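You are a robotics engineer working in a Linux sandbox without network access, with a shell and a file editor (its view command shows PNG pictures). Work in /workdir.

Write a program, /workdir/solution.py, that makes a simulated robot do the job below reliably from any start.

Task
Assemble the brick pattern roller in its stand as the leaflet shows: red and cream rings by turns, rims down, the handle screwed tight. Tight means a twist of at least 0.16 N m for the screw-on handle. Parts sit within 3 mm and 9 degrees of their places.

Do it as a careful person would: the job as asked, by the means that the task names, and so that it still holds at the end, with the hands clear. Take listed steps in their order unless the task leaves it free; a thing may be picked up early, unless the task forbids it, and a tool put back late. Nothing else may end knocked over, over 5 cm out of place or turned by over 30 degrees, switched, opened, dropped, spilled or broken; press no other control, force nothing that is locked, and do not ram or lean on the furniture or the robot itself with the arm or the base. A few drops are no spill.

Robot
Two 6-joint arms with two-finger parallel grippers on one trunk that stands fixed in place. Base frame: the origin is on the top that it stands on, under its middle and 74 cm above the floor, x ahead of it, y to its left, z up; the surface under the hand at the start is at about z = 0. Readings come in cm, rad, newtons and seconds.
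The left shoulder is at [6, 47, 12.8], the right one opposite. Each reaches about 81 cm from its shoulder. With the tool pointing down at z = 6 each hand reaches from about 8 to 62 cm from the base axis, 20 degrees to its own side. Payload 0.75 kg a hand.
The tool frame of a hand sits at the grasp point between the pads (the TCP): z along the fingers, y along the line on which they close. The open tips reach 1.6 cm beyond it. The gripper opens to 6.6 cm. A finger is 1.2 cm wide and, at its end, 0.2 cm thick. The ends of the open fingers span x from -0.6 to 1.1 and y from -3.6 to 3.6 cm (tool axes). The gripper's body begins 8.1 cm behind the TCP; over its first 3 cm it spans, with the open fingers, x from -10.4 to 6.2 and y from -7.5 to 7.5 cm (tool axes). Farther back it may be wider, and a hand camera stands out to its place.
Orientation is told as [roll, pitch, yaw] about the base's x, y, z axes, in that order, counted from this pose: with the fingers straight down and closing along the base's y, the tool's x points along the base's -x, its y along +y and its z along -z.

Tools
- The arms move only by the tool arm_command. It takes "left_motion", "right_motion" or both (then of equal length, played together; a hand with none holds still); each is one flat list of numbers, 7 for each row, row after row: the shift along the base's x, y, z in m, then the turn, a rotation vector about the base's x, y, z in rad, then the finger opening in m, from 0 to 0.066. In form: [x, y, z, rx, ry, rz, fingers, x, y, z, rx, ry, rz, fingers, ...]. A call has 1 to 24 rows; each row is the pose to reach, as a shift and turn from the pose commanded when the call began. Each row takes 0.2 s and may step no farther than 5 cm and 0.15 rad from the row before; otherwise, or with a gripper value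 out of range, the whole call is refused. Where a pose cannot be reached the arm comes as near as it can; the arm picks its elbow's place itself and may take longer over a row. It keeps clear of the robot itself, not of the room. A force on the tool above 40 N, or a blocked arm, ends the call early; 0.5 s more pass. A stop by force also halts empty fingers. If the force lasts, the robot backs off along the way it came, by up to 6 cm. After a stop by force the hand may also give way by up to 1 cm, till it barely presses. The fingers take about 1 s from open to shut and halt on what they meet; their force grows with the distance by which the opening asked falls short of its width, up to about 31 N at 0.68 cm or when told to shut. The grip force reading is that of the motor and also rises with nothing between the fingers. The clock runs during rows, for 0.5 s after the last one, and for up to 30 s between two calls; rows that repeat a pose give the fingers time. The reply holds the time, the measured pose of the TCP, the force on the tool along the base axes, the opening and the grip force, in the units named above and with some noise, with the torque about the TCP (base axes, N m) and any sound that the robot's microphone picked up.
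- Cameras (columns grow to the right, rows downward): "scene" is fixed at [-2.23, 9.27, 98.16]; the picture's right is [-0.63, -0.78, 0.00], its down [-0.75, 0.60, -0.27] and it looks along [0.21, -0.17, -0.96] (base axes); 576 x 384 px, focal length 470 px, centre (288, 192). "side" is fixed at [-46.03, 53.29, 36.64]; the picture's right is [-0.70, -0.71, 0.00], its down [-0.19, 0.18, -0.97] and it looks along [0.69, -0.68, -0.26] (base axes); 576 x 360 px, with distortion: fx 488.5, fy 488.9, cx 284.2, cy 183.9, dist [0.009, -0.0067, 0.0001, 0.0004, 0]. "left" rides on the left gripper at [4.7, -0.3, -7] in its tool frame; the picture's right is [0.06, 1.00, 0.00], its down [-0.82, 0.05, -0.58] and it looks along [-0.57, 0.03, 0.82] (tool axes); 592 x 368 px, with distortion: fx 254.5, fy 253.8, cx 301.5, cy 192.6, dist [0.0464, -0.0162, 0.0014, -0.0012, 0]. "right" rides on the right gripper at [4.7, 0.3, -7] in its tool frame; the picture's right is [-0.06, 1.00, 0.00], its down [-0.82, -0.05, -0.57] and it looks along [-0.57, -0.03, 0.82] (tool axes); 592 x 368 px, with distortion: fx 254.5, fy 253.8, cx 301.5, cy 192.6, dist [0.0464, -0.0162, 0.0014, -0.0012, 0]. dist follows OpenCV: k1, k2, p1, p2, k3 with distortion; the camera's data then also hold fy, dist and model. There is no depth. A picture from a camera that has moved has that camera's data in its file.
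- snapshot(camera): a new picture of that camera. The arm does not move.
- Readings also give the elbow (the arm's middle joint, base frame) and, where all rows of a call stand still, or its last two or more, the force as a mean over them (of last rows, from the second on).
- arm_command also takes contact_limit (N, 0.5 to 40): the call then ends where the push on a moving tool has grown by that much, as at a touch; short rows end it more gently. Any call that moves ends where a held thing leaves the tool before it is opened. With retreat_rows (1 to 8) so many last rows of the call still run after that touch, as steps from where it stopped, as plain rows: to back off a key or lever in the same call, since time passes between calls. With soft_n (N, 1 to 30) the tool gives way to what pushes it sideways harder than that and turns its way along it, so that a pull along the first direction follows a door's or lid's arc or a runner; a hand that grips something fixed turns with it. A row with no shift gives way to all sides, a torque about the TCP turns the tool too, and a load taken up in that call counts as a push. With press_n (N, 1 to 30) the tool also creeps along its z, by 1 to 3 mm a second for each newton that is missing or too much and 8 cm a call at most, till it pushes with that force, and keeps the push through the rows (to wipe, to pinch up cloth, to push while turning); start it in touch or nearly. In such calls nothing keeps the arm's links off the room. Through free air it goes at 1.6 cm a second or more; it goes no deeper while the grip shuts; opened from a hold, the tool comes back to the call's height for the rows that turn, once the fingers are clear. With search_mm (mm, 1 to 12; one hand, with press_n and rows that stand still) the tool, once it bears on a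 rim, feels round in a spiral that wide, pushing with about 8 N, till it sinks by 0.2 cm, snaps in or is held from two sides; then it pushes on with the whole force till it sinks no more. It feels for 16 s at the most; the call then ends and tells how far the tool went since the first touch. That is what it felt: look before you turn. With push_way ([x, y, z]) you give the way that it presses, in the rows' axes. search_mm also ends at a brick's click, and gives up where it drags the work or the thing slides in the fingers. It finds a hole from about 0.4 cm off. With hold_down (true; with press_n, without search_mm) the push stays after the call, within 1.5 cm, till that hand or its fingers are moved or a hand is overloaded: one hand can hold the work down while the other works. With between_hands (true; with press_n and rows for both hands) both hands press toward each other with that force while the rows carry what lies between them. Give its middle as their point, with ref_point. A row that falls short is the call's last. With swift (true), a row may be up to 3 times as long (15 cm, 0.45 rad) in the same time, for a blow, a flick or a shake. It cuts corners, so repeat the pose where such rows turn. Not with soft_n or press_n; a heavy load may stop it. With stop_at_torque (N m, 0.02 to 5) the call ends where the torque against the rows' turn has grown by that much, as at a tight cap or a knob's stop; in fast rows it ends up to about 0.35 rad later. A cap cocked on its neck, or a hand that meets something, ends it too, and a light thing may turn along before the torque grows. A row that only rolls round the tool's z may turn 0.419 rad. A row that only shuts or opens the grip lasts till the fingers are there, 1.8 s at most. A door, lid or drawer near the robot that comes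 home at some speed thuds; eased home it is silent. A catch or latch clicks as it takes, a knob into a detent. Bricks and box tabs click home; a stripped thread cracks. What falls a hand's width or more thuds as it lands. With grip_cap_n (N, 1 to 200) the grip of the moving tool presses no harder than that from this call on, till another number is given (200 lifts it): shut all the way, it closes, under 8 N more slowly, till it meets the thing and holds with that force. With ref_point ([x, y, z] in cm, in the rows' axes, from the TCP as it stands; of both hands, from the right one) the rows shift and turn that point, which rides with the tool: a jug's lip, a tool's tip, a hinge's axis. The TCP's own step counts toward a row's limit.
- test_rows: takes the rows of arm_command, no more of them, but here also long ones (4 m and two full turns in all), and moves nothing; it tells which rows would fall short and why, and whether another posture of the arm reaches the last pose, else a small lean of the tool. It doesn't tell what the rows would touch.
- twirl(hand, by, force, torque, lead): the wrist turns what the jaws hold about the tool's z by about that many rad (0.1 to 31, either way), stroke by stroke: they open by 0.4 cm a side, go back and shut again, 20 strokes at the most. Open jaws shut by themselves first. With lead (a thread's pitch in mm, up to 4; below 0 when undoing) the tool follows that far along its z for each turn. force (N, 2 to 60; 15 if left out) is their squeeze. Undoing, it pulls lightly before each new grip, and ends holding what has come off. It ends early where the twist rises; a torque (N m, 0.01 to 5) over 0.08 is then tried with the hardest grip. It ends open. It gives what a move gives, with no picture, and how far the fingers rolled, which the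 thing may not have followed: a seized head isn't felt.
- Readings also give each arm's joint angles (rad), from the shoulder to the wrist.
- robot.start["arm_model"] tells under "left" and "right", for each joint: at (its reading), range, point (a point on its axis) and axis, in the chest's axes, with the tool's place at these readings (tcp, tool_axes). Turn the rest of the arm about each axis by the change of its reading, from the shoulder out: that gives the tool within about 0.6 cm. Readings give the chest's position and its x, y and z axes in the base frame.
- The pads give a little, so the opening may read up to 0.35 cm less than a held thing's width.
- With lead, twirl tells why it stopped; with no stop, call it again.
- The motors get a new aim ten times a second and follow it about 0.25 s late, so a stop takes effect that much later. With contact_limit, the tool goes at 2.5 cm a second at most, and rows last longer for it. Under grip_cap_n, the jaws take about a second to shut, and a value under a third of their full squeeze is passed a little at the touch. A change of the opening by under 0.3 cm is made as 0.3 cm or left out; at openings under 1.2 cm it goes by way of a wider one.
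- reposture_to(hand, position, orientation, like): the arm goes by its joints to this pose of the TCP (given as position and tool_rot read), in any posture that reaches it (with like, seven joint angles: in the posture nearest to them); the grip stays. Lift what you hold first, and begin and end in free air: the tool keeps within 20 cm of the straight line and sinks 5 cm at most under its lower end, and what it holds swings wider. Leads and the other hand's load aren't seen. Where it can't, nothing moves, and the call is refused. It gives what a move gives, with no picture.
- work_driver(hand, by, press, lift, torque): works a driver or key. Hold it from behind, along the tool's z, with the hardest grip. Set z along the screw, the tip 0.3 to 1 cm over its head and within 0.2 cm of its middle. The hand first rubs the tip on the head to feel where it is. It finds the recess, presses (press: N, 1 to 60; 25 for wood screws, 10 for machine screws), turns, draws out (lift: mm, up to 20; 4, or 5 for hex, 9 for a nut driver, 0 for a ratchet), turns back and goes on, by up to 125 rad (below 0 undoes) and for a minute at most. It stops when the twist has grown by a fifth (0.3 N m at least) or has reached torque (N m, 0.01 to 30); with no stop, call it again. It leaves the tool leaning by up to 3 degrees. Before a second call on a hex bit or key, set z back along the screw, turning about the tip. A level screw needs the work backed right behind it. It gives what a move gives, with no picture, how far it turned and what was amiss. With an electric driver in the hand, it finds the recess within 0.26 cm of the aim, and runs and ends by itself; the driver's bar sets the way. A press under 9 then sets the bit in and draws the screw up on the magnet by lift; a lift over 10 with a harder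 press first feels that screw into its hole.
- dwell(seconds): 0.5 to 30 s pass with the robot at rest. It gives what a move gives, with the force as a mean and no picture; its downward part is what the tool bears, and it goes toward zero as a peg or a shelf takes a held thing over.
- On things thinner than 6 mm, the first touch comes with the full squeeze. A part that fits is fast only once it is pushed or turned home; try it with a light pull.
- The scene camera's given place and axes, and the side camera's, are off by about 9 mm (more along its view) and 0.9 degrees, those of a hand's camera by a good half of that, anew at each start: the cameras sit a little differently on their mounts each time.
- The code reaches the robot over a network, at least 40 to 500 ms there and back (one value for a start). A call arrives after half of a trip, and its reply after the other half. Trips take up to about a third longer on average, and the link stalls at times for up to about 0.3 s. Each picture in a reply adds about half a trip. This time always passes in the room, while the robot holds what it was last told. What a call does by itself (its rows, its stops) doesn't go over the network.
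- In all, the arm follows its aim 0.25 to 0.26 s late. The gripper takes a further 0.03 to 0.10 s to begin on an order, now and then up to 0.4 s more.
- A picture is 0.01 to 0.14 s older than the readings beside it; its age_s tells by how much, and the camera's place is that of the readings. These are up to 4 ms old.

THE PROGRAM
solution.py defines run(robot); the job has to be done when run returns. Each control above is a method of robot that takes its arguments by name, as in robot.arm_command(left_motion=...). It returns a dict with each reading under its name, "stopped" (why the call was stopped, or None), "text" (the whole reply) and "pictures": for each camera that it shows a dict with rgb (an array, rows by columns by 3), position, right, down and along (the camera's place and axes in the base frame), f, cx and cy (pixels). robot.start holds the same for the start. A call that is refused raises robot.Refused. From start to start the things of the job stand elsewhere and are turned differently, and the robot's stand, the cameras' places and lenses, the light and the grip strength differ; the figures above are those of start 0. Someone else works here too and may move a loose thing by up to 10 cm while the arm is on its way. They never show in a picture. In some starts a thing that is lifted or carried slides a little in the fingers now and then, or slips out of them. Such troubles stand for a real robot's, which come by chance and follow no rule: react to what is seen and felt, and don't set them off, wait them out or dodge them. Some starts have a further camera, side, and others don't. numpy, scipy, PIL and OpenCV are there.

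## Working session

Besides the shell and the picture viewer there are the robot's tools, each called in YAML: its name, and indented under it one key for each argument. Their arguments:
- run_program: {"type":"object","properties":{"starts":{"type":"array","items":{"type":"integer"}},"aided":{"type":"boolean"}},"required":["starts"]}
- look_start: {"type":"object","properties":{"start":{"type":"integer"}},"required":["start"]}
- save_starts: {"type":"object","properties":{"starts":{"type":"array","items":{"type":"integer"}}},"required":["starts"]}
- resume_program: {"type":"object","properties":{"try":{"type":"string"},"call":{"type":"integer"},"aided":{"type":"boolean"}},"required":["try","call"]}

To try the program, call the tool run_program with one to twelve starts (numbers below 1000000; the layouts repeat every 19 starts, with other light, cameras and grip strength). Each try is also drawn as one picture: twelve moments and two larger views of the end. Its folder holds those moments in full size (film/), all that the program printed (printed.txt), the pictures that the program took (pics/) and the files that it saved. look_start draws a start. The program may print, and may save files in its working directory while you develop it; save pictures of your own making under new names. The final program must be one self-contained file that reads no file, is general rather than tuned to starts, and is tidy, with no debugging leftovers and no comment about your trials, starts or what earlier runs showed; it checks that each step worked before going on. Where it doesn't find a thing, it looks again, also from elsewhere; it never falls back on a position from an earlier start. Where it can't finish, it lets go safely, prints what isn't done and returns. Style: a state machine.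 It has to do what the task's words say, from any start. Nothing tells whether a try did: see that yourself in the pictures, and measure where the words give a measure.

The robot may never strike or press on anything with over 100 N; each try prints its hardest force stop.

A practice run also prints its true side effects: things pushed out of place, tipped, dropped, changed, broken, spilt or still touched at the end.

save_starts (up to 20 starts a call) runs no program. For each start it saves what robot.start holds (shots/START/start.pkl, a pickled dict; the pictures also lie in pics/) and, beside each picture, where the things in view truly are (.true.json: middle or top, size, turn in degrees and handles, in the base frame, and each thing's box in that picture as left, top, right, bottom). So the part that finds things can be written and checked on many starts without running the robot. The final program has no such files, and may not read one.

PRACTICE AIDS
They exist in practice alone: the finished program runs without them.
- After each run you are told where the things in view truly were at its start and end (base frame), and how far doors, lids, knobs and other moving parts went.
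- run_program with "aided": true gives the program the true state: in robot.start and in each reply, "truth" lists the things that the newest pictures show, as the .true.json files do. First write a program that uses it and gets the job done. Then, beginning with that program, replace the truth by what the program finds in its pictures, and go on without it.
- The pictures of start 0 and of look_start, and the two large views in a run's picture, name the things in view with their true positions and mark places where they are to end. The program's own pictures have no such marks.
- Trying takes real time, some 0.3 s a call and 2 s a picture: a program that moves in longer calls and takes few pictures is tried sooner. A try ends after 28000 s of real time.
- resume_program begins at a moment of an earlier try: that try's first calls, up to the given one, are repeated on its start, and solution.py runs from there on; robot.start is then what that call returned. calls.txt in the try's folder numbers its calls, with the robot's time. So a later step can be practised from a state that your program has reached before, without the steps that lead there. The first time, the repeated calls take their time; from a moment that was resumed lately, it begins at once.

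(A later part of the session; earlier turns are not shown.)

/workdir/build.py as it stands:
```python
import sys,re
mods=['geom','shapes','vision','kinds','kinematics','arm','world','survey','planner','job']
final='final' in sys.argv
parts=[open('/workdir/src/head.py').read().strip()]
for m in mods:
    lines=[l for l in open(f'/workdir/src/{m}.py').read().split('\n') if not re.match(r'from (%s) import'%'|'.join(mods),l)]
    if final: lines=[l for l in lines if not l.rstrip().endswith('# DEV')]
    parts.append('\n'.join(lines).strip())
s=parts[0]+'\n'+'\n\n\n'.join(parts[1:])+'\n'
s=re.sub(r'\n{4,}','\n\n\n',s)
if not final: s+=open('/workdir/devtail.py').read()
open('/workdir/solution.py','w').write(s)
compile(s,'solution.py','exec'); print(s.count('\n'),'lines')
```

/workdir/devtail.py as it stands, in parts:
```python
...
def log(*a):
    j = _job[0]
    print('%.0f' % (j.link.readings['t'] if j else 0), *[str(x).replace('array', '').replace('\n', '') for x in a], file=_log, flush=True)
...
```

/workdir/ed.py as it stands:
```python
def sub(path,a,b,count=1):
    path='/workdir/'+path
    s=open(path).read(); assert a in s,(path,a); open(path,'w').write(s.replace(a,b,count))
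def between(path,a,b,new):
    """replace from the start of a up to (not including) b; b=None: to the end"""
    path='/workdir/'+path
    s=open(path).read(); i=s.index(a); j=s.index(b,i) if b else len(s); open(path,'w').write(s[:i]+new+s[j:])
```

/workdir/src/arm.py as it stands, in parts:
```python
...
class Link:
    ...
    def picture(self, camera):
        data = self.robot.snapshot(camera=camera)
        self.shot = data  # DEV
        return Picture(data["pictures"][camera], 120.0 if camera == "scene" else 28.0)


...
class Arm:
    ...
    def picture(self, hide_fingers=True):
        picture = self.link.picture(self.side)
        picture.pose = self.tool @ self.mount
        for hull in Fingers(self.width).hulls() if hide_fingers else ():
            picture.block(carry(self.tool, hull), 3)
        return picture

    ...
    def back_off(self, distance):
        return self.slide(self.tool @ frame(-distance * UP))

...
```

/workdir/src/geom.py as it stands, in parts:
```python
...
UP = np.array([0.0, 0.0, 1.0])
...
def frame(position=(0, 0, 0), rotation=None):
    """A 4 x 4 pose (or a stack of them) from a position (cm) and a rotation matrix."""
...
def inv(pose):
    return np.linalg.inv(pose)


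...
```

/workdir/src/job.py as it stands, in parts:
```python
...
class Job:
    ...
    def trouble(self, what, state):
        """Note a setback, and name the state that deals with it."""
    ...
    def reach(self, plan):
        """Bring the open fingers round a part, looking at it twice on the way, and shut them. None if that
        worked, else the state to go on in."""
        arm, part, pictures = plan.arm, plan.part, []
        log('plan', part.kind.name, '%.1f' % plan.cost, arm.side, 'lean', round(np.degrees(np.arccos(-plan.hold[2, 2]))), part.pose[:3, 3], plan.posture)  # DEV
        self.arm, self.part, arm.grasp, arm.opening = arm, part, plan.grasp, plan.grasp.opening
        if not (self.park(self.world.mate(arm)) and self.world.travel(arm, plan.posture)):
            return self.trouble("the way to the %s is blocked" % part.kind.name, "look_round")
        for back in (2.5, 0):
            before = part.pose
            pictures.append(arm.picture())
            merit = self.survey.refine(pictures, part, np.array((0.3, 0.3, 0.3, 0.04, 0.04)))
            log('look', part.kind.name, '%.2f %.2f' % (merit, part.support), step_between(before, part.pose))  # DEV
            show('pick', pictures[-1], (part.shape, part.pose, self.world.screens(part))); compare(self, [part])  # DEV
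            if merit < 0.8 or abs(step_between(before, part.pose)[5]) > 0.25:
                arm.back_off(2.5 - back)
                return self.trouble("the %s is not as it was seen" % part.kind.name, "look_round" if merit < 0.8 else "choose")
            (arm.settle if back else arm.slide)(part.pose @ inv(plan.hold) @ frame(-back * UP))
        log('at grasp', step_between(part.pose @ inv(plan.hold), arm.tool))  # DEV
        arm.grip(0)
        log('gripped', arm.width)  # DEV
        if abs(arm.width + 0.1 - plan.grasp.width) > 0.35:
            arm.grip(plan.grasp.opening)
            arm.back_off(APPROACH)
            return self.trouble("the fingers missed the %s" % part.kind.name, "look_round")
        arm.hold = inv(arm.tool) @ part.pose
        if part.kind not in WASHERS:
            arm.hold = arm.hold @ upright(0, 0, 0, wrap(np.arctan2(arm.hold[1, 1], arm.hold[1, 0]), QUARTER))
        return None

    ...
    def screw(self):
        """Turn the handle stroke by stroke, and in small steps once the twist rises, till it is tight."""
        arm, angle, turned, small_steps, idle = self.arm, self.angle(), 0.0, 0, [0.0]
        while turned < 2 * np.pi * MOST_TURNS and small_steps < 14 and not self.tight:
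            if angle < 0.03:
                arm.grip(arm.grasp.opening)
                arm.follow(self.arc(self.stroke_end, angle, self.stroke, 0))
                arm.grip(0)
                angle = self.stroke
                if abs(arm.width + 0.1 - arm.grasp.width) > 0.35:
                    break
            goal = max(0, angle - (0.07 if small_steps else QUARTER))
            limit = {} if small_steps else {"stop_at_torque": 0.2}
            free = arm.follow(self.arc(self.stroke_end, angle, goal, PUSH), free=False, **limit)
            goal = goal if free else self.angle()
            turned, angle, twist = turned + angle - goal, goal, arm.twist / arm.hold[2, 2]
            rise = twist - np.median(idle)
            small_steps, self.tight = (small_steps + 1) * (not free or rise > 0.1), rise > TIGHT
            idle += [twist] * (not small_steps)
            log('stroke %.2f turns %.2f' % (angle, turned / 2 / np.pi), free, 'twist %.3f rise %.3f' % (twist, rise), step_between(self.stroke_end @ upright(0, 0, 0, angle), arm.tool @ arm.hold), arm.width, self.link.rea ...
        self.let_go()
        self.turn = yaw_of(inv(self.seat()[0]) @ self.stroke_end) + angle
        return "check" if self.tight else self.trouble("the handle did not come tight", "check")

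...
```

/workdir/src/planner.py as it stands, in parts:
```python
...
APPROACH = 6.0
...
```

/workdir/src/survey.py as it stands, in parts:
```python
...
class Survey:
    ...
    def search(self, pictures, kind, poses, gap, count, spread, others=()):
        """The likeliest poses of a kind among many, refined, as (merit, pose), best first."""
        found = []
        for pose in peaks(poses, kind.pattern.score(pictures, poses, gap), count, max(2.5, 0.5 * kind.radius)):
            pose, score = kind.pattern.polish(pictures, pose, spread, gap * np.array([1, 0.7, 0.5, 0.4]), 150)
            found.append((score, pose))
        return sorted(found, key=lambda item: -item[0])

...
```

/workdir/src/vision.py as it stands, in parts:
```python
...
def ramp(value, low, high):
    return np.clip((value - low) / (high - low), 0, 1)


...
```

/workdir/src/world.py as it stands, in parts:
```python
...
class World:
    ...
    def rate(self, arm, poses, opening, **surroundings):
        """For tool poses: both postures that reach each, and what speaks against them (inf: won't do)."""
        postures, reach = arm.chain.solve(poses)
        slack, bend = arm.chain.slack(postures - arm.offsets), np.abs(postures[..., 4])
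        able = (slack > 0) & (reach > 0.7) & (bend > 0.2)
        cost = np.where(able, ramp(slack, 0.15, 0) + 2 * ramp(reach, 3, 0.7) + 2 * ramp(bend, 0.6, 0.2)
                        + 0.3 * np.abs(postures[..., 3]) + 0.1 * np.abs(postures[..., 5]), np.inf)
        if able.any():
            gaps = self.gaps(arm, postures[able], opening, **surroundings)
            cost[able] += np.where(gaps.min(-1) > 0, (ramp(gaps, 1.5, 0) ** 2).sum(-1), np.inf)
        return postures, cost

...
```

run_program:
  starts: [0]
  aided: true

```text
start 0: the program ran to its end; ended at 1303 s after 619 calls; force stops 0; side effects: none; picture: runs/028_start0/film.png
truly, at the start (base frame, cm): roller stand middle [17.3, -2.1, 2.5], turned -89.0 degrees; roller axle middle [25.5, -27.5, 8.3], turned -90.0 degrees; end disc middle [11.5, -19.0, 1.3], turned -90.0 degrees; red pattern ring middle [11.0, 21.0, 1.4], turned -90.0 degrees; cream pattern ring middle [17.7, 12.0, 1.4], turned 1.0 degrees; red pattern ring middle [8.7, 13.3, 1.4], turned 76.0 degrees; cream pattern ring middle [28.0, 21.0, 1.4], turned -90.0 degrees; red pattern ring middle [20.9, 24.8, 1.4], turned -85.0 degrees; cream pattern ring middle [26.3, 12.9, 1.4], turned -59.0 degrees; end disc middle [25.5, -19.0, 1.3], turned -90.0 degrees; screw-on handle middle [11.5, -28.0, 3.6], turned -90.0 degrees; roller leaflet middle [46.6, -9.7, 13.3], turned -89.0 degrees; ring parts board middle [19.5, 16.5, 0.4], turned -90.0 degrees; axle parts board middle [19.5, -23.5, 1.9], turned -90.0 degrees; grey trial tile middle [51.0, -41.5, 0.4], turned -99.0 degrees
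truly, at the end (base frame, cm): roller stand middle [17.3, -2.1, 2.5], turned -89.0 degrees; roller axle middle [17.3, -2.1, 9.1], turned -1.0 degrees; end disc middle [17.3, -2.1, 15.1], turned -94.0 degrees; red pattern ring middle [17.3, -2.1, 13.0], turned -93.0 degrees; cream pattern ring middle [17.3, -2.1, 11.9], turned -3.0 degrees; red pattern ring middle [17.3, -2.1, 10.8], turned 88.0 degrees; cream pattern ring middle [17.3, -2.1, 9.7], turned 88.0 degrees; red pattern ring middle [17.3, -2.1, 8.6], turned -92.0 degrees; cream pattern ring middle [17.3, -2.1, 14.1], turned -4.0 degrees; end disc middle [17.3, -2.1, 7.6], turned -91.0 degrees; screw-on handle middle [17.3, -2.1, 18.3], turned -17.0 degrees; axle parts board middle [19.5, -23.5, 1.9], turned -90.0 degrees; grey trial tile middle [51.0, -41.5, 0.4], turned -99.0 degrees; ring parts board middle [19.5, 16.5, 0.4], turned -90.0 degrees; red trial tile middle [51.0, -58.5, 0.4], turned -84.0 degrees; roller leaflet middle [46.6, -9.7, 13.3], turned -89.0 degrees
The roller is assembled, and its handle is tight.
```

```bash
cd /workdir; grep -E "STATE|TROUBLE|check |real time|REFUSED" runs/028_start0/log.txt | cut -c1-150 | awk '{printf "%s | ", $0} END {print ""}' | sed 's/STATE //g; s/call //g' | cut -c1-4000; grep -E "stroke|  T " runs/028_start0/log.txt | cut -c1-220 | tail -30
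```

```text
0 get_bearings 0 done 0 | 84 choose 45 done 0 | 84 pick 45 done 0 | 131 carry 56 done 0 | 141 insert 58 done 0 | 167 check 77 done 0 | 169 check axle 0.72 1.20 0.66 [0.028 0.091 0.08 ] tilt 1.1 | 169 choose 79 done 1 | 169 pick 79 done 1 | 186 TROUBLE the end disc is not as it was seen -> look_round | 186 look_round 86 done 1 | 268 choose 126 done 1 | 268 pick 126 done 1 | 298 carry 136 done 1 | 307 insert 138 done 1 | 338 check 161 done 1 | 338 check end disc 0.71 1.37 0.73 [-0.009  0.109  0.301] tilt 0.8 | 338 choose 162 done 2 | 338 pick 162 done 2 | 365 carry 176 done 2 | 374 insert 178 done 2 | 397 check 197 done 2 | 397 check red ring 0.76 1.45 0.77 [-0.006 -0.121  0.06 ] tilt 0.6 | 397 choose 198 done 3 | 397 pick 198 done 3 | 425 carry 212 done 3 | 440 insert 215 done 3 | 465 check 234 done 3 | 465 check cream ring 0.77 1.55 0.81 [-0.006 -0.129  0.132] tilt 0.7 | 465 choose 235 done 4 | 465 pick 235 done 4 | 490 carry 248 done 4 | 498 insert 250 done 4 | 526 check 271 done 4 | 526 check red ring 0.79 1.38 0.70 [ 0.044  0.113 -0.137] tilt 1.1 | 526 choose 272 done 5 | 526 pick 272 done 5 | 545 carry 283 done 5 | 553 insert 285 done 5 | 576 check 303 done 5 | 576 check cream ring 0.77 1.57 0.83 [-0.009 -0.062  0.022] tilt 1.0 | 576 choose 304 done 6 | 576 pick 304 done 6 | 596 carry 314 done 6 | 604 insert 316 done 6 | 630 check 335 done 6 | 630 check red ring 0.79 1.31 0.66 [-0.     0.137 -0.134] tilt 0.7 | 630 choose 336 done 7 | 630 pick 336 done 7 | 656 carry 350 done 7 | 666 insert 352 done 7 | 689 check 369 done 7 | 689 check cream ring 0.69 1.55 0.80 [-0.046  0.167  0.166] tilt 1.4 | 689 choose 370 done 8 | 689 pick 370 done 8 | 712 carry 383 done 8 | 721 insert 385 done 8 | 746 check 403 done 8 | 746 check end disc 0.73 1.48 0.78 [-0.029 -0.119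 -0.145] tilt 1.5 | 746 choose 404 done 9 | 746 pick 404 done 9 | 764 carry 414 done 9 | 773 insert 416 done 9 | 790 start_thread 428 done 9 | 799 check 434 done 9 | 801 check handle 0.70 1.27 0.72 [ 0.022 -0.215  0.591] tilt 2.9 | 801 take_handle 436 done 9 | 820 TROUBLE the fingers missed the handle -> look_round | 820 look_round 445 done 9 | 904 choose 485 done 9 | 904 take_handle 485 done 9 | 926 screw 495 done 9 | 1288 check 615 done 9 | 1292 check handle 0.72 1.21 0.65 [ 0.015 -0.135 -0.076] tilt 0.2 | 1292 finish 617 done 9 | 1303 real time 841 cpu 80 | 
1097 stroke 0.00 turns 2.84 True twist 0.053 rise 0.004 [-0.015  0.171  0.     0.     0.015 -0.005] 2.08 [5.0, 14.3, 6.5]
1097   T [([17.3, -2.1, 2.5], -89.0, 0), ([17.3, -2.2, 9.1], 0.0, 0), ([17.3, -2.2, 18.7], -75.0, 0)]
1112 stroke 0.00 turns 3.09 True twist 0.063 rise 0.013 [ 0.002  0.106 -0.062 -0.002  0.014 -0.003] 2.08 [5.4, 13.3, 7.5]
1112   T [([17.3, -2.1, 2.5], -89.0, 0), ([17.3, -2.1, 9.1], -1.0, 0), ([17.3, -2.1, 18.6], -165.0, 0)]
1127 stroke 0.00 turns 3.34 True twist 0.079 rise 0.027 [-0.019  0.17   0.006 -0.003  0.017 -0.005] 2.08 [4.9, 15.8, 7.2]
1127   T [([17.3, -2.1, 2.5], -89.0, 0), ([17.4, -2.2, 9.1], 0.0, 0), ([17.4, -2.2, 18.6], 105.0, 0)]
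1143 stroke 0.00 turns 3.59 True twist 0.011 rise -0.042 [-0.099  0.166  0.097  0.002  0.017 -0.004] 2.08 [3.3, 11.7, 6.0]
1143   T [([17.3, -2.1, 2.5], -89.0, 0), ([17.3, -2.1, 9.1], 0.0, 0), ([17.3, -2.2, 18.6], 15.0, 0)]
1160 stroke 0.00 turns 3.84 True twist 0.028 rise -0.023 [-0.004  0.16  -0.059 -0.004  0.014  0.001] 2.08 [3.0, 10.9, 4.0]
1160   T [([17.3, -2.1, 2.5], -89.0, 0), ([17.3, -2.2, 9.1], -1.0, 0), ([17.4, -2.2, 18.5], -75.0, 0)]
1176 stroke 0.00 turns 4.09 True twist 0.043 rise -0.008 [-0.002  0.103  0.004 -0.006  0.016 -0.001] 2.08 [4.9, 16.2, 6.9]
1176   T [([17.3, -2.1, 2.5], -89.0, 0), ([17.4, -2.2, 9.1], 0.0, 0), ([17.4, -2.2, 18.5], -165.0, 0)]
1191 stroke 0.00 turns 4.34 True twist 0.030 rise -0.018 [ 0.085  0.14  -0.037  0.     0.012 -0.001] 2.08 [2.7, 8.2, 2.5]
1191   T [([17.3, -2.1, 2.5], -89.0, 0), ([17.3, -2.2, 9.1], 0.0, 0), ([17.3, -2.2, 18.5], 105.0, 0)]
1206 stroke 0.00 turns 4.59 True twist 0.073 rise 0.027 [ 0.037  0.136 -0.064 -0.005  0.012  0.001] 2.08 [4.9, 15.3, 6.6]
1206   T [([17.3, -2.1, 2.5], -89.0, 0), ([17.3, -2.1, 9.1], 0.0, 0), ([17.4, -2.1, 18.4], 15.0, 0)]
1224 stroke 0.00 turns 4.84 True twist 0.101 rise 0.052 [ 0.017  0.096 -0.006 -0.004  0.011 -0.002] 2.08 [4.9, 13.9, 7.8]
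1224   T [([17.3, -2.1, 2.5], -89.0, 0), ([17.3, -2.1, 9.1], -1.0, 0), ([17.3, -2.1, 18.4], -75.0, 0)]
1238 stroke 0.00 turns 5.09 True twist 0.033 rise -0.018 [-0.023  0.116 -0.114 -0.005  0.017  0.   ] 2.08 [4.5, 14.2, 7.0]
1238   T [([17.3, -2.1, 2.5], -89.0, 0), ([17.3, -2.1, 9.1], -1.0, 0), ([17.4, -2.2, 18.4], -165.0, 0)]
1254 stroke 0.00 turns 5.34 True twist 0.079 rise 0.031 [ 0.001  0.21   0.009 -0.005  0.018 -0.009] 2.08 [4.1, 15.3, 6.1]
1254   T [([17.3, -2.1, 2.5], -89.0, 0), ([17.4, -2.2, 9.1], 0.0, 0), ([17.4, -2.2, 18.4], 105.0, 0)]
1270 stroke 0.00 turns 5.59 True twist 0.152 rise 0.101 [-0.103  0.111  0.038  0.001  0.017  0.008] 2.08 [3.8, 14.1, 7.5]
1270   T [([17.3, -2.1, 2.5], -89.0, 0), ([17.3, -2.2, 9.1], -1.0, 0), ([17.3, -2.2, 18.3], 16.0, 0)]
1280 stroke 1.50 turns 5.60 True twist 0.116 rise 0.065 [-0.083  0.021  0.03   0.005  0.     0.011] 2.08 [4.3, 16.5, 8.4]
1280   T [([17.3, -2.1, 2.5], -89.0, 0), ([17.3, -2.1, 9.1], 0.0, 0), ([17.3, -2.1, 18.3], 12.0, 0)]
1283 stroke 1.03 turns 5.67 False twist -0.061 rise -0.113 [-0.047 -0.03  -0.03   0.008 -0.002 -0.   ] 2.08 [-1.8, -3.5, 0.4]
1283   T [([17.3, -2.1, 2.5], -89.0, 0), ([17.3, -2.1, 9.1], 0.0, 0), ([17.3, -2.1, 18.3], -16.0, 0)]
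1284 stroke 0.96 turns 5.68 True twist 0.413 rise 0.362 [ 0.045 -0.008  0.013  0.016 -0.001  0.036] 2.08 [4.8, 15.8, 7.7]
1284   T [([17.3, -2.1, 2.5], -89.0, 0), ([17.3, -2.2, 9.1], -1.0, 0), ([17.3, -2.2, 18.3], -17.0, 0)]
```

View /workdir/runs/028_start0/film.png

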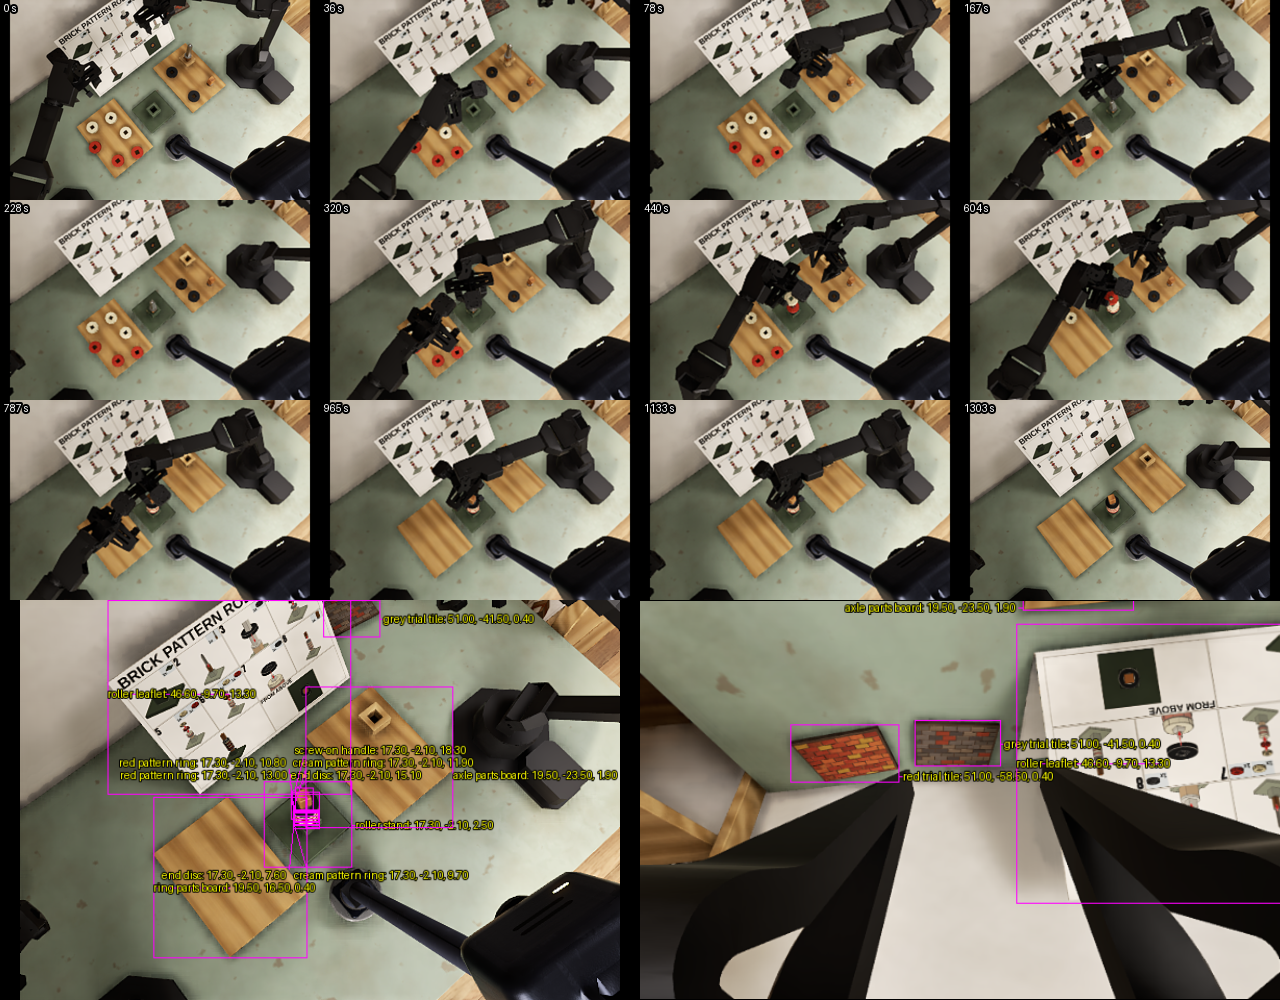

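```bash
cd /workdir; L=runs/028_start0/log.txt; awk '$1>=169 && $1<=187' $L | grep -v -E "miss|settle|travel" | cut -c1-200; echo; awk '$1>=790 && $1<=821' $L | grep -v -E "miss |settle|travel" | cut -c1-200; awk '$1>=904 && $1<=945' $L | grep -v -E "miss |settle|travel" | cut -c1-200
```

```text
169   work 0.72 [-0.223 -0.064  0.231 -0.015  0.004  0.002]
169 check axle 0.72 1.20 0.66 [0.028 0.091 0.08 ] tilt 1.1
169   pic 7 check
169   truth axle [17.3 -2.1  9.1] err [-0.3  -0.13 -0.3 ] yaw 2.0 err -0.3 tilt 1.1/0
169   truth stand [17.3 -2.1  2.5] err [-0.36 -0.09 -0.38] yaw -89.0 err 0.2 tilt 0.1/0
169 STATE choose call 79 done 1
169 STATE pick call 79 done 1
169 plan end disc 4.4 right lean 20 [ 24.924 -19.044   0.939] [ 0.781 -0.132  2.263  0.356  0.809 -0.996]
179 look end disc 1.55 0.81 [ 0.181  0.128  0.024 -0.007 -0.027  0.012]
179   pic 8 pick
179   truth end disc [ 25.5 -19.    1.3] err [-0.4   0.09  0.11] yaw -90.0 err 0.1 tilt 0.7/0
183 look end disc 0.78 0.45 [ 0.001  0.     0.003  0.001 -0.002 -0.006]
183   pic 9 pick
183   truth end disc [ 18.8 -18.6   1.3] err [ 6.3  -0.31  0.11] yaw -88.0 err -2.3 tilt 0.7/0
186 TROUBLE the end disc is not as it was seen -> look_round
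186 STATE look_round call 86 done 1

790 STATE start_thread call 428 done 9
792   lower 0.9 [ 0.025  0.012  0.932  0.    -0.    -0.   ] [7.2, 19.0, 4.7]
793   lower 0.1 [ 0.012 -0.053  0.681  0.008 -0.005 -0.009] [5.4, 15.5, 9.5]
796   turned [-0.04  -0.023  0.721  0.008  0.002  0.007] [4.2, 10.6, 7.8]
796   truth handle [17.3 -2.1 19. ] err [-0.48  0.12  1.16] yaw -134.0 err -44.7 tilt 0.2/0
796   truth axle [17.3 -2.1  9.1] err [-0.41  0.04 -0.19] yaw 1.0 err 0.3 tilt 0.5/0
799 STATE check call 434 done 9
801   work 0.70 [-0.155  0.082 -0.032  0.003  0.006 -0.005]
801 check handle 0.70 1.27 0.72 [ 0.022 -0.215  0.591] tilt 2.9
801   pic 72 check
801   truth handle [17.3 -2.1 19. ] err [-0.4  -0.24 -0.15] yaw -134.0 err -4.0 tilt 2.5/0
801   truth axle [17.3 -2.1  9.1] err [-0.41  0.04 -0.19] yaw 1.0 err 0.3 tilt 0.5/0
801 STATE take_handle call 436 done 9
801 plan handle 4.3 right lean 0 [16.914 -2.219 16.104] [1.326 0.423 0.862 0.    1.857 0.592]
811 look handle 1.37 0.80 [-0.199  0.283  0.186  0.002 -0.008  0.075]
811   pic 73 pick
811   truth handle [17.3 -2.1 19. ] err [-0.73 -0.06  0.04] yaw -134.0 err 0.4 tilt 0.4/0
813   TEXT arm_command right hand out of reach, approached as far as the arm can: row 3 (row 3: the arm would meet the robot's body; short by 0.6 cm and 0.017 rad)
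813 look handle 1.35 0.78 [-0.019 -0.018  0.012 -0.002 -0.001  0.   ]
813   pic 74 pick
813   truth handle [17.3 -2.1 19. ] err [-0.74 -0.08  0.05] yaw -134.0 err 0.4 tilt 0.5/0
815   TEXT arm_command right hand out of reach, approached as far as the arm can: row 1 (row 1: the arm would meet the robot's body; short by 0.5 cm and 0.017 rad)
815 at grasp [ 0.078  0.018 -3.19  -0.003  0.001  0.009]
817 gripped 0.0
820   TEXT arm_command right hand out of reach, approached as far as the arm can: row 1 (row 1: the arm would meet the robot's body; short by 1.2 cm and 0.017 rad)
820 TROUBLE the fingers missed the handle -> look_round
820 STATE look_round call 445 done 9
904 leaflet [(2.37, ([43.921, -9.607, 13.674])), (1.33, ([43.406,  4.44 , 13.8  ])), (1.12, ([ 44.485, -25.108,  13.38 ])), (0.77, ([39.45 , 22.198, 14.402]))]
904 holder [0.41, 0.15, 0.15, 0.11]
904   truth board [ 19.5 -23.5   1.9] err [-0.77 -0.02 -1.56] yaw -90.0 err -0.1 tilt 1.2/0
904   truth board [19.5 16.5  0.4] err [-0.51  0.18 -0.03] yaw -90.0 err 0.4 tilt 1.3/0
904   truth stand [17.3 -2.1  2.5] err [-0.5   0.06 -0.19] yaw -89.0 err 0.0 tilt 1.3/0
904   truth axle [17.3 -2.1  9.1] err [-0.43  0.19 -0.19] yaw 1.0 err 0.0 tilt 1.3/0
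904   truth handle [17.3 -2.1 19. ] err [-0.65  0.2   0.05] yaw -134.0 err 0.1 tilt 0.5/0
904   truth leaflet [46.6 -9.7 13.3] err [-2.68  0.09  0.37] yaw -89.0 err -0.8 tilt 60.3/0
904 STATE choose call 485 done 9
904 STATE take_handle call 485 done 9
904 plan handle 4.9 right lean 5 [16.632 -1.92  16.299] [1.286 0.35  0.976 0.079 1.775 2.07 ]
913 look handle 1.30 0.71 [-0.003 -0.09  -0.003 -0.002  0.003  0.013]
913   pic 75 pick
913   truth handle [17.3 -2.1 19. ] err [-0.72  0.12  0.05] yaw -134.0 err 0.8 tilt 0.2/0
921 look handle 1.23 0.68 [ 0.011  0.053 -0.06  -0.001  0.001 -0.012]
921   pic 76 pick
921   truth handle [17.3 -2.1 19. ] err [-0.67  0.15 -0.01] yaw -134.0 err 0.1 tilt 0.3/0
923 at grasp [-0.179  0.167  0.059 -0.005 -0.002  0.003]
926 gripped 2.08
926 STATE screw call 495 done 9
928 stroke 0.00 turns 0.09 True twist 0.067 rise 0.067 [ 0.046  0.113 -0.04   0.004  0.011  0.003] 2.08 [5.2, 13.2, 7.3]
928   T [([17.3, -2.1, 2.5], -89.0, 0), ([17.3, -2.1, 9.1], 0.0, 0), ([17.3, -2.2, 19.0], -164.0, 0)]
944 stroke 0.00 turns 0.34 True twist 0.056 rise 0.023 [ 0.026  0.197  0.091 -0.001  0.015  0.001] 2.08 [4.3, 14.4, 7.4]
944   T [([17.3, -2.1, 2.5], -89.0, 0), ([17.4, -2.1, 9.1], 0.0, 0), ([17.4, -2.2, 19.0], 105.0, 0)]
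```

```bash
cd /workdir; L=runs/028_start0/log.txt; grep -E "waist limit|TEXT" $L | cut -c1-260 | head -20; awk '$1>=801 && $1<=816' $L | grep -E "miss |settle|travel" | cut -c1-200; grep calibration $L | cut -c1-900; grep -E "fused|in hand|sight " $L | cut -c1-150 | head -24
```

```text
4 waist limit 1.33 left hand would fall short: row 12, 13, 14, 15, 16, 17, 18, 19, 20, 21, 22, 23, 24 (row 12: the arm would meet the robot's body; short by 0.6 cm and 0.035 rad; no clear posture reaches the last pose f
8 waist limit 1.33 right hand would fall short: row 12, 13, 14, 15, 16, 17, 18, 19, 20, 21, 22, 23, 24 (row 12: the arm would meet the robot's body; short by 0.7 cm and 0.035 rad; no clear posture reaches the last pose 
813   TEXT arm_command right hand out of reach, approached as far as the arm can: row 3 (row 3: the arm would meet the robot's body; short by 0.6 cm and 0.017 rad)
815   TEXT arm_command right hand out of reach, approached as far as the arm can: row 1 (row 1: the arm would meet the robot's body; short by 0.5 cm and 0.017 rad)
820   TEXT arm_command right hand out of reach, approached as far as the arm can: row 1 (row 1: the arm would meet the robot's body; short by 1.2 cm and 0.017 rad)
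1283   TEXT arm_command stopped in row 7 (right hand): the torque grew by the amount asked; the commanded pose is now the measured one
801     miss left [  1.   2.  -4. -11.   7.   4.] lead [-3.  3. -9.  2.  8. -4.]
801 travel left height 0 margin 0.00 least 2.78 [ 0.25 -0.75  2.    0.    1.5   0.25]
806     miss left [ 6. -1.  2.  2. -3.  8.] lead [-4. -8. -6.  1.  3.  4.]
806 travel right height 0 margin 0.00 least 1.47 [1.326 0.423 0.862 0.    1.857 0.592]
811     miss right [-4.  1. -1.  8. -0. -5.] lead [  3.  -3. -19.   2.   5.   4.]
813   settle 0 [ 0.048  0.044 -0.791  0.001  0.004  0.009]
84 calibration [3, 3, 2, 2, 3, 3, 3, 3, 3, 3, 3, 2, 2, 3, 3, 3, 3, 3] [1.3 1.3 1.5 1.7 6.  0.4 1.7 2.9 0.5 2.  1.2 2.4 0.9 0.9 5.6 1.1 2.1 2.3 1.7 1.4 4.2 1.6 1.2 3.6 1.5 1.  2.8 1.5 0.8 2.2 1.4 0.9 2.3 0.7 0.8 0.5 1.7 0.9 1.1 3.5 0.7 1.  2.8 1.4 1.  3.  1.9 2.4 2.3 0.7 0.9 2.4] [ 0.019  0.013 -0.012 -0.047  0.026  0.052 -0.442 -0.124  0.583 -0.002 -0.    -0.001 -0.003  0.002 -0.006  0.006  0.026  0.042 -0.347 -0.439 -0.382 -0.002 -0.003  0.003 -1.024  0.93   0.017 -0.002  0.001 -0.019 -0.223  1.219  0.017  0.001  0.    -0.017 -0.481  1.148 -0.206 -0.001 -0.001 -0.018]
131 in hand 0.78 [ 0.07   0.083 -0.052 -0.    -0.007  0.   ] width 1.35
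141 in hand 0.74 [-0.011  0.015  0.011  0.002  0.001 -0.003] width 1.35
141   sight 0.88 0.74 [ 0.257 -0.084  0.32  -0.01   0.003 -0.01 ] [0.053 0.167 0.34  0.011 0.008 0.013]
141   sight 0.64 0.70 [-0.202 -0.051 -0.316 -0.002 -0.017 -0.001] [0.437 0.057 0.319 0.009 0.015 0.026]
141 fused [ 0.25  -0.028  0.057 -0.004 -0.    -0.009] 0.07 offset [ 0.201 -0.03   6.066 -0.002  0.004 -0.01 ]
150 in hand 0.76 [-0.    -0.006 -0.009  0.003  0.     0.008] width 1.35
150   sight 0.89 0.75 [-0.019  0.178  0.268  0.035  0.016 -0.005] [0.041 0.174 0.341 0.013 0.007 0.014]
150   sight 0.77 0.81 [-0.3    0.136 -0.137 -0.008  0.006 -0.009] [0.461 0.054 0.334 0.009 0.015 0.025]
150 fused [-0.01   0.186  0.121  0.009  0.015 -0.011] 0.06 offset [ 0.078  0.155  4.487  0.017  0.013 -0.008]
298 in hand 0.85 [-0.063  0.018 -0.091  0.003  0.    -0.004] width 4.73
307 in hand 0.85 [ 0.001 -0.011  0.002 -0.002  0.002 -0.008] width 4.73
307   sight 0.82 0.85 [-0.128  0.2    0.051 -0.008 -0.003 -0.011] [0.136 0.081 0.157 0.009 0.009 0.021]
307   sight 0.69 0.75 [-0.092 -0.042 -0.098  0.014  0.011 -0.004] [0.109 0.433 0.27  0.015 0.016 0.034]
307 fused [-0.138  0.198  0.047 -0.002  0.001 -0.009] 0.05 offset [-0.288  0.041 11.75  -0.011  0.002 -0.011]
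315 in hand 0.85 [-0.008  0.007 -0.008  0.001  0.001  0.012] width 4.73
315   sight 0.76 0.86 [ 0.034 -0.031  0.002 -0.009 -0.002 -0.008] [0.143 0.088 0.159 0.009 0.009 0.021]
315   sight 0.69 0.75 [ 0.046 -0.214 -0.217  0.018  0.012 -0.002] [0.11  0.425 0.297 0.015 0.016 0.034]
315 fused [-0.007 -0.009 -0.067 -0.002  0.003 -0.007] 0.06 offset [ 0.042  0.143 10.246 -0.001  0.01   0.003]
365 in hand 0.86 [-0.13  -0.072 -0.131 -0.002  0.019 -0.005] width 4.42
374 in hand 0.85 [-0.017 -0.021 -0.032 -0.003 -0.006 -0.041] width 4.45
374   sight 0.81 0.85 [-0.076 -0.226 -0.109 -0.008 -0.001 -0.001] [0.108 0.09  0.151 0.008 0.008 0.019]
374   sight 0.74 0.78 [-0.     0.244 -0.267 -0.012  0.011 -0.001] [0.054 0.441 0.262 0.016 0.016 0.036]
374 fused [-0.008 -0.173 -0.021 -0.009  0.002 -0.001] 0.05 offset [ 0.01  -0.223 10.826 -0.004 -0.002 -0.048]
380 in hand 0.85 [-0.002 -0.003 -0.003  0.009 -0.001 -0.007] width 4.45
```

```bash
cd /workdir; cat > e.py <<'EOF'
from ed import *
sub('src/job.py', '''        arm, part, pictures = plan.arm, plan.part, []
''', '''        arm, part = plan.arm, plan.part
''')
sub('src/job.py', '''            before = part.pose
            pictures.append(arm.picture())
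''', '''            before, pictures = part.pose, [arm.picture()]
''')
sub('src/job.py', '''            (arm.settle if back else arm.slide)(part.pose @ inv(plan.hold) @ frame(-back * UP))
''', '''            if not (arm.settle if back else arm.slide)(part.pose @ inv(plan.hold) @ frame(-back * UP)):
                arm.back_off(APPROACH - back)
                return self.trouble("the fingers did not get round the " + part.kind.name, "choose")
''')
sub('src/job.py', '"stop_at_torque": 0.2', '"stop_at_torque": 0.12')
sub('src/world.py', '''ramp(slack, 0.15, 0) + 2 * ramp(reach, 3, 0.7) + 2 * ramp(bend, 0.6, 0.2)
                        + 0.3''', '''ramp(slack, 0.15, 0) + 2 * (ramp(slack, 0.04, 0) + ramp(reach, 3, 0.7) + ramp(bend, 0.6, 0.2))
                        + 0.3''')
EOF
python e.py; python build.py
cat > s.py <<'EOF'
"""summary of runs: python s.py 029 030 ..."""
import sys, glob, re
for n in sys.argv[1:]:
    for d in sorted(glob.glob('/workdir/runs/%s_*' % n)):
        L = open(d + '/log.txt').read().split('\n')
        print('==', d.split('/')[-1], L[-2][:60])
        for l in L:
            if re.search('TROUBLE|REFUSED|TEXT|Traceback', l): print('  ', l[:170] if 'Traceback' not in l else l[-600:])
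        st = [l for l in L if ' stroke ' in l]
        if st: print('  ', st[-1][:62], len(st))
        ck = [l.split() for l in L if re.match(r'\d+ check ', l)]
        lk = [float(re.search(r'(\d\.\d\d) \d\.\d\d \[', l).group(1)) for l in L if re.match(r'\d+ look ', l)]
        ih = [float(l.split()[3]) for l in L if re.match(r'\d+ in hand', l)]
        cm = [float(re.search(r'(\d\.\d\d) \d\.\d\d \[', l).group(1)) for l in L if re.match(r'\d+ check ', l)]
        sg = [tuple(map(float, l.split()[2:4])) for l in L if re.match(r'\d+   sight', l)]
        print('   low: look', sorted(lk)[:3], 'hand', sorted(ih)[:3], 'check', sorted(cm)[:3], 'work', sorted(s[0] for s in sg)[:3], 'borne', sorted(s[1] for s in sg)[:3])
EOF
```

```text
1825 lines
```

run_program:
  starts: [1,3,4,11]
  aided: true

```text
start 1: the program ran to its end; ended at 1212 s after 699 calls; force stops 0; side effects: none; picture: runs/029_start1/film.png
truly, at the start (base frame, cm): roller stand middle [17.5, -2.0, 2.5], turned -97.0 degrees; roller axle middle [43.8, -21.1, 1.4], turned -73.0 degrees; end disc middle [11.5, -19.0, 1.3], turned -90.0 degrees; red pattern ring middle [11.2, 22.1, 1.4], turned -90.0 degrees; cream pattern ring middle [18.2, 14.4, 1.4], turned 76.0 degrees; red pattern ring middle [11.1, 13.1, 1.4], turned -90.0 degrees; cream pattern ring middle [31.2, 23.1, 1.4], turned -78.0 degrees; red pattern ring middle [19.7, 22.1, 1.4], turned -90.0 degrees; cream pattern ring middle [33.3, 11.1, 1.2], turned 60.0 degrees; end disc middle [25.5, -19.0, 1.3], turned -90.0 degrees; screw-on handle middle [11.5, -28.0, 3.6], turned -90.0 degrees; roller leaflet middle [48.6, 1.3, 13.3], turned -90.0 degrees; ring parts board middle [19.7, 17.6, 0.4], turned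 -90.0 degrees; axle parts board middle [19.5, -23.5, 1.9], turned -90.0 degrees; grey trial tile middle [51.0, -41.5, 0.4], turned -99.0 degrees
truly, at the end (base frame, cm): roller stand middle [17.5, -2.0, 2.5], turned -97.0 degrees; roller axle middle [17.5, -2.0, 9.1], turned 81.0 degrees; end disc middle [17.5, -2.0, 15.1], turned -102.0 degrees; red pattern ring middle [17.5, -2.0, 13.0], turned -101.0 degrees; cream pattern ring middle [17.5, -2.0, 14.1], turned 79.0 degrees; red pattern ring middle [17.5, -2.0, 8.6], turned -100.0 degrees; cream pattern ring middle [17.5, -2.0, 11.9], turned -101.0 degrees; red pattern ring middle [17.5, -2.0, 10.8], turned -100.0 degrees; cream pattern ring middle [17.5, -2.0, 9.7], turned -100.0 degrees; end disc middle [17.5, -2.0, 7.6], turned -9.0 degrees; screw-on handle middle [17.5, -2.0, 18.3], turned -34.0 degrees; axle parts board middle [19.4, -23.5, 1.9], turned -90.0 degrees; sealed plaster tub middle [48.5, 56.5, 6.4], turned -75.0 degrees; ring parts board middle [19.7, 17.6, 0.4], turned -90.0 degrees; grey trial tile middle [51.0, -41.5, 0.4], turned -99.0 degrees; red trial tile middle [51.0, -58.5, 0.4], turned -84.0 degrees
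The roller is assembled, and its handle is tight.

start 3: the program ran to its end; ended at 945 s after 569 calls; force stops 0; side effects: none; picture: runs/029_start3/film.png
truly, at the start (base frame, cm): roller stand middle [14.4, 3.8, 2.5], turned -88.0 degrees; roller axle middle [20.5, -22.5, 8.3], turned -90.0 degrees; end disc middle [6.5, -14.0, 1.3], turned -90.0 degrees; red pattern ring middle [6.7, 24.1, 1.4], turned 31.0 degrees; cream pattern ring middle [14.5, 17.0, 1.4], turned -90.0 degrees; red pattern ring middle [6.0, 17.0, 1.4], turned -90.0 degrees; cream pattern ring middle [27.8, 31.9, 1.1], turned 89.0 degrees; red pattern ring middle [14.1, 30.9, 1.4], turned -69.0 degrees; cream pattern ring middle [22.8, 21.5, 1.4], turned -174.0 degrees; end disc middle [20.5, -14.0, 1.3], turned -90.0 degrees; screw-on handle middle [6.5, -23.0, 3.6], turned -90.0 degrees; red trial tile middle [46.0, -53.5, 0.4], turned -84.0 degrees; grey trial tile middle [46.0, -36.5, 0.4], turned -99.0 degrees; sealed plaster tub middle [43.5, 61.5, 6.4], turned -75.0 degrees; ring parts board middle [14.5, 21.5, 0.4], turned -90.0 degrees; axle parts board middle [14.5, -18.5, 1.9], turned -90.0 degrees
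truly, at the end (base frame, cm): roller stand middle [14.4, 3.8, 2.5], turned -88.0 degrees; roller axle middle [14.4, 3.8, 9.1], turned -90.0 degrees; end disc middle [14.4, 3.8, 15.1], turned -94.0 degrees; red pattern ring middle [14.4, 3.8, 13.0], turned 87.0 degrees; cream pattern ring middle [14.4, 3.8, 11.9], turned -93.0 degrees; cream pattern ring middle [14.4, 3.8, 9.7], turned 178.0 degrees; red pattern ring middle [14.4, 3.8, 8.6], turned -92.0 degrees; cream pattern ring middle [14.4, 3.8, 14.1], turned -94.0 degrees; end disc middle [14.4, 3.8, 7.6], turned -91.0 degrees; screw-on handle middle [14.4, 3.8, 18.3], turned -24.0 degrees; sealed plaster tub middle [43.5, 61.5, 6.4], turned -75.0 degrees; grey trial tile middle [46.0, -36.5, 0.4], turned -99.0 degrees; red trial tile middle [46.0, -53.5, 0.4], turned -84.0 degrees; ring parts board middle [14.4, 21.6, 0.4], turned -90.0 degrees; axle parts board middle [14.5, -18.5, 1.9], turned -90.0 degrees
The roller is assembled, and its handle is tight.

start 4: the program ran to its end; ended at 917 s after 549 calls; force stops 0; side effects: none; picture: runs/029_start4/film.png
truly, at the start (base frame, cm): roller stand middle [21.4, -8.2, 2.5], turned -79.0 degrees; roller axle middle [44.5, -22.2, 5.7], turned -175.0 degrees; end disc middle [38.6, -30.4, 1.0], turned -177.0 degrees; red pattern ring middle [13.9, 16.0, 1.4], turned 135.0 degrees; cream pattern ring middle [24.5, 7.0, 1.4], turned -90.0 degrees; red pattern ring middle [16.0, 7.0, 1.4], turned -90.0 degrees; cream pattern ring middle [38.1, 10.6, 1.2], turned -91.0 degrees; red pattern ring middle [24.4, 17.2, 1.4], turned -27.0 degrees; cream pattern ring middle [30.8, 8.6, 1.4], turned 82.0 degrees; end disc middle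 [30.5, -24.0, 1.3], turned -90.0 degrees; screw-on handle middle [16.5, -33.0, 3.6], turned -90.0 degrees; axle parts board middle [24.5, -28.5, 1.9], turned -90.0 degrees; ring parts board middle [24.5, 11.5, 0.4], turned -90.0 degrees; roller leaflet middle [53.7, -5.8, 13.3], turned -89.0 degrees; grey trial tile middle [56.0, -46.5, 0.4], turned -99.0 degrees
truly, at the end (base frame, cm): roller stand middle [21.4, -8.2, 2.5], turned -79.0 degrees; roller axle middle [21.4, -8.2, 9.1], turned -81.0 degrees; end disc middle [21.4, -8.2, 7.6], turned -83.0 degrees; red pattern ring middle [21.4, -8.2, 13.0], turned 96.0 degrees; cream pattern ring middle [21.4, -8.2, 14.1], turned -85.0 degrees; red pattern ring middle [21.4, -8.2, 10.8], turned 6.0 degrees; cream pattern ring middle [21.4, -8.2, 11.9], turned -174.0 degrees; red pattern ring middle [21.4, -8.3, 8.6], turned 7.0 degrees; cream pattern ring middle [21.4, -8.3, 9.7], turned 97.0 degrees; end disc middle [21.4, -8.2, 15.1], turned -86.0 degrees; screw-on handle middle [21.4, -8.2, 18.3], turned 25.0 degrees; axle parts board middle [24.5, -28.5, 1.9], turned -90.0 degrees; grey trial tile middle [56.0, -46.5, 0.4], turned -99.0 degrees; ring parts board middle [24.6, 11.0, 0.4], turned -90.0 degrees
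The roller is assembled, and its handle is tight.

start 11: the program ran to its end; ended at 1005 s after 524 calls; force stops 0; side effects: rol axle is still touched; picture: runs/029_start11/film.png
truly, at the start (base frame, cm): roller stand middle [17.5, -3.8, 2.5], turned -76.0 degrees; roller axle middle [43.1, -32.5, 1.4], turned -98.0 degrees; end disc middle [11.5, -19.0, 1.3], turned -90.0 degrees; red pattern ring middle [10.5, 18.8, 1.4], turned 4.0 degrees; cream pattern ring middle [19.8, 12.3, 1.4], turned -92.0 degrees; red pattern ring middle [11.3, 12.5, 1.4], turned -92.0 degrees; cream pattern ring middle [27.0, 24.8, 1.4], turned 122.0 degrees; red pattern ring middle [18.9, 26.9, 1.2], turned 96.0 degrees; cream pattern ring middle [29.6, 12.2, 1.4], turned 82.0 degrees; end disc middle [25.5, -19.0, 1.3], turned -90.0 degrees; screw-on handle middle [11.5, -28.0, 3.6], turned -90.0 degrees; roller leaflet middle [48.0, -2.9, 13.3], turned -91.0 degrees; axle parts board middle [19.5, -23.5, 1.9], turned -90.0 degrees; ring parts board middle [20.0, 16.8, 0.4], turned -92.0 degrees; grey trial tile middle [51.0, -41.7, 0.4], turned -98.0 degrees
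truly, at the end (base frame, cm): roller stand middle [17.5, -3.8, 2.5], turned -76.0 degrees; roller axle middle [24.0, -42.5, 28.4], turned -90.0 degrees; end disc middle [11.5, -19.0, 1.3], turned -90.0 degrees; red pattern ring middle [10.5, 18.8, 1.4], turned 4.0 degrees; cream pattern ring middle [19.8, 12.3, 1.4], turned -92.0 degrees; red pattern ring middle [11.3, 12.5, 1.4], turned -92.0 degrees; cream pattern ring middle [27.0, 24.8, 1.4], turned 122.0 degrees; red pattern ring middle [18.9, 26.9, 1.2], turned 96.0 degrees; cream pattern ring middle [29.6, 12.2, 1.4], turned 82.0 degrees; end disc middle [25.5, -19.0, 1.3], turned -90.0 degrees; screw-on handle middle [11.5, -28.0, 3.6], turned -90.0 degrees; axle parts board middle [19.5, -23.5, 1.9], turned -90.0 degrees; sealed plaster tub middle [48.5, 56.5, 6.4], turned -75.0 degrees; ring parts board middle [20.0, 16.8, 0.4], turned -92.0 degrees; grey trial tile middle [51.0, -41.7, 0.4], turned -98.0 degrees; red trial tile middle [51.0, -58.5, 0.4], turned -84.0 degrees
CRASH , postures[costs.argmin(), 0]):
           ~~~~~~~~~~~~~~~~~^^^^^^^^^^^^^^^^^^^^^^^^^^^^^^^^^^
  File "solution.py", line 902, in travel
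    return arm.follow(up[1:]) and arm.swing(down[-1]) and arm.follow(down[-2::-1] if down[1:] else [])
           ~~~~~~~~~~^^^^^^^^
  File "solution.py", line 683, in follow
    jump = step_between(self.chain.tool(self.aim), self.chain.tool(aims[0]))
                                                                   ~~~~^^^
IndexError: list index out of range
```

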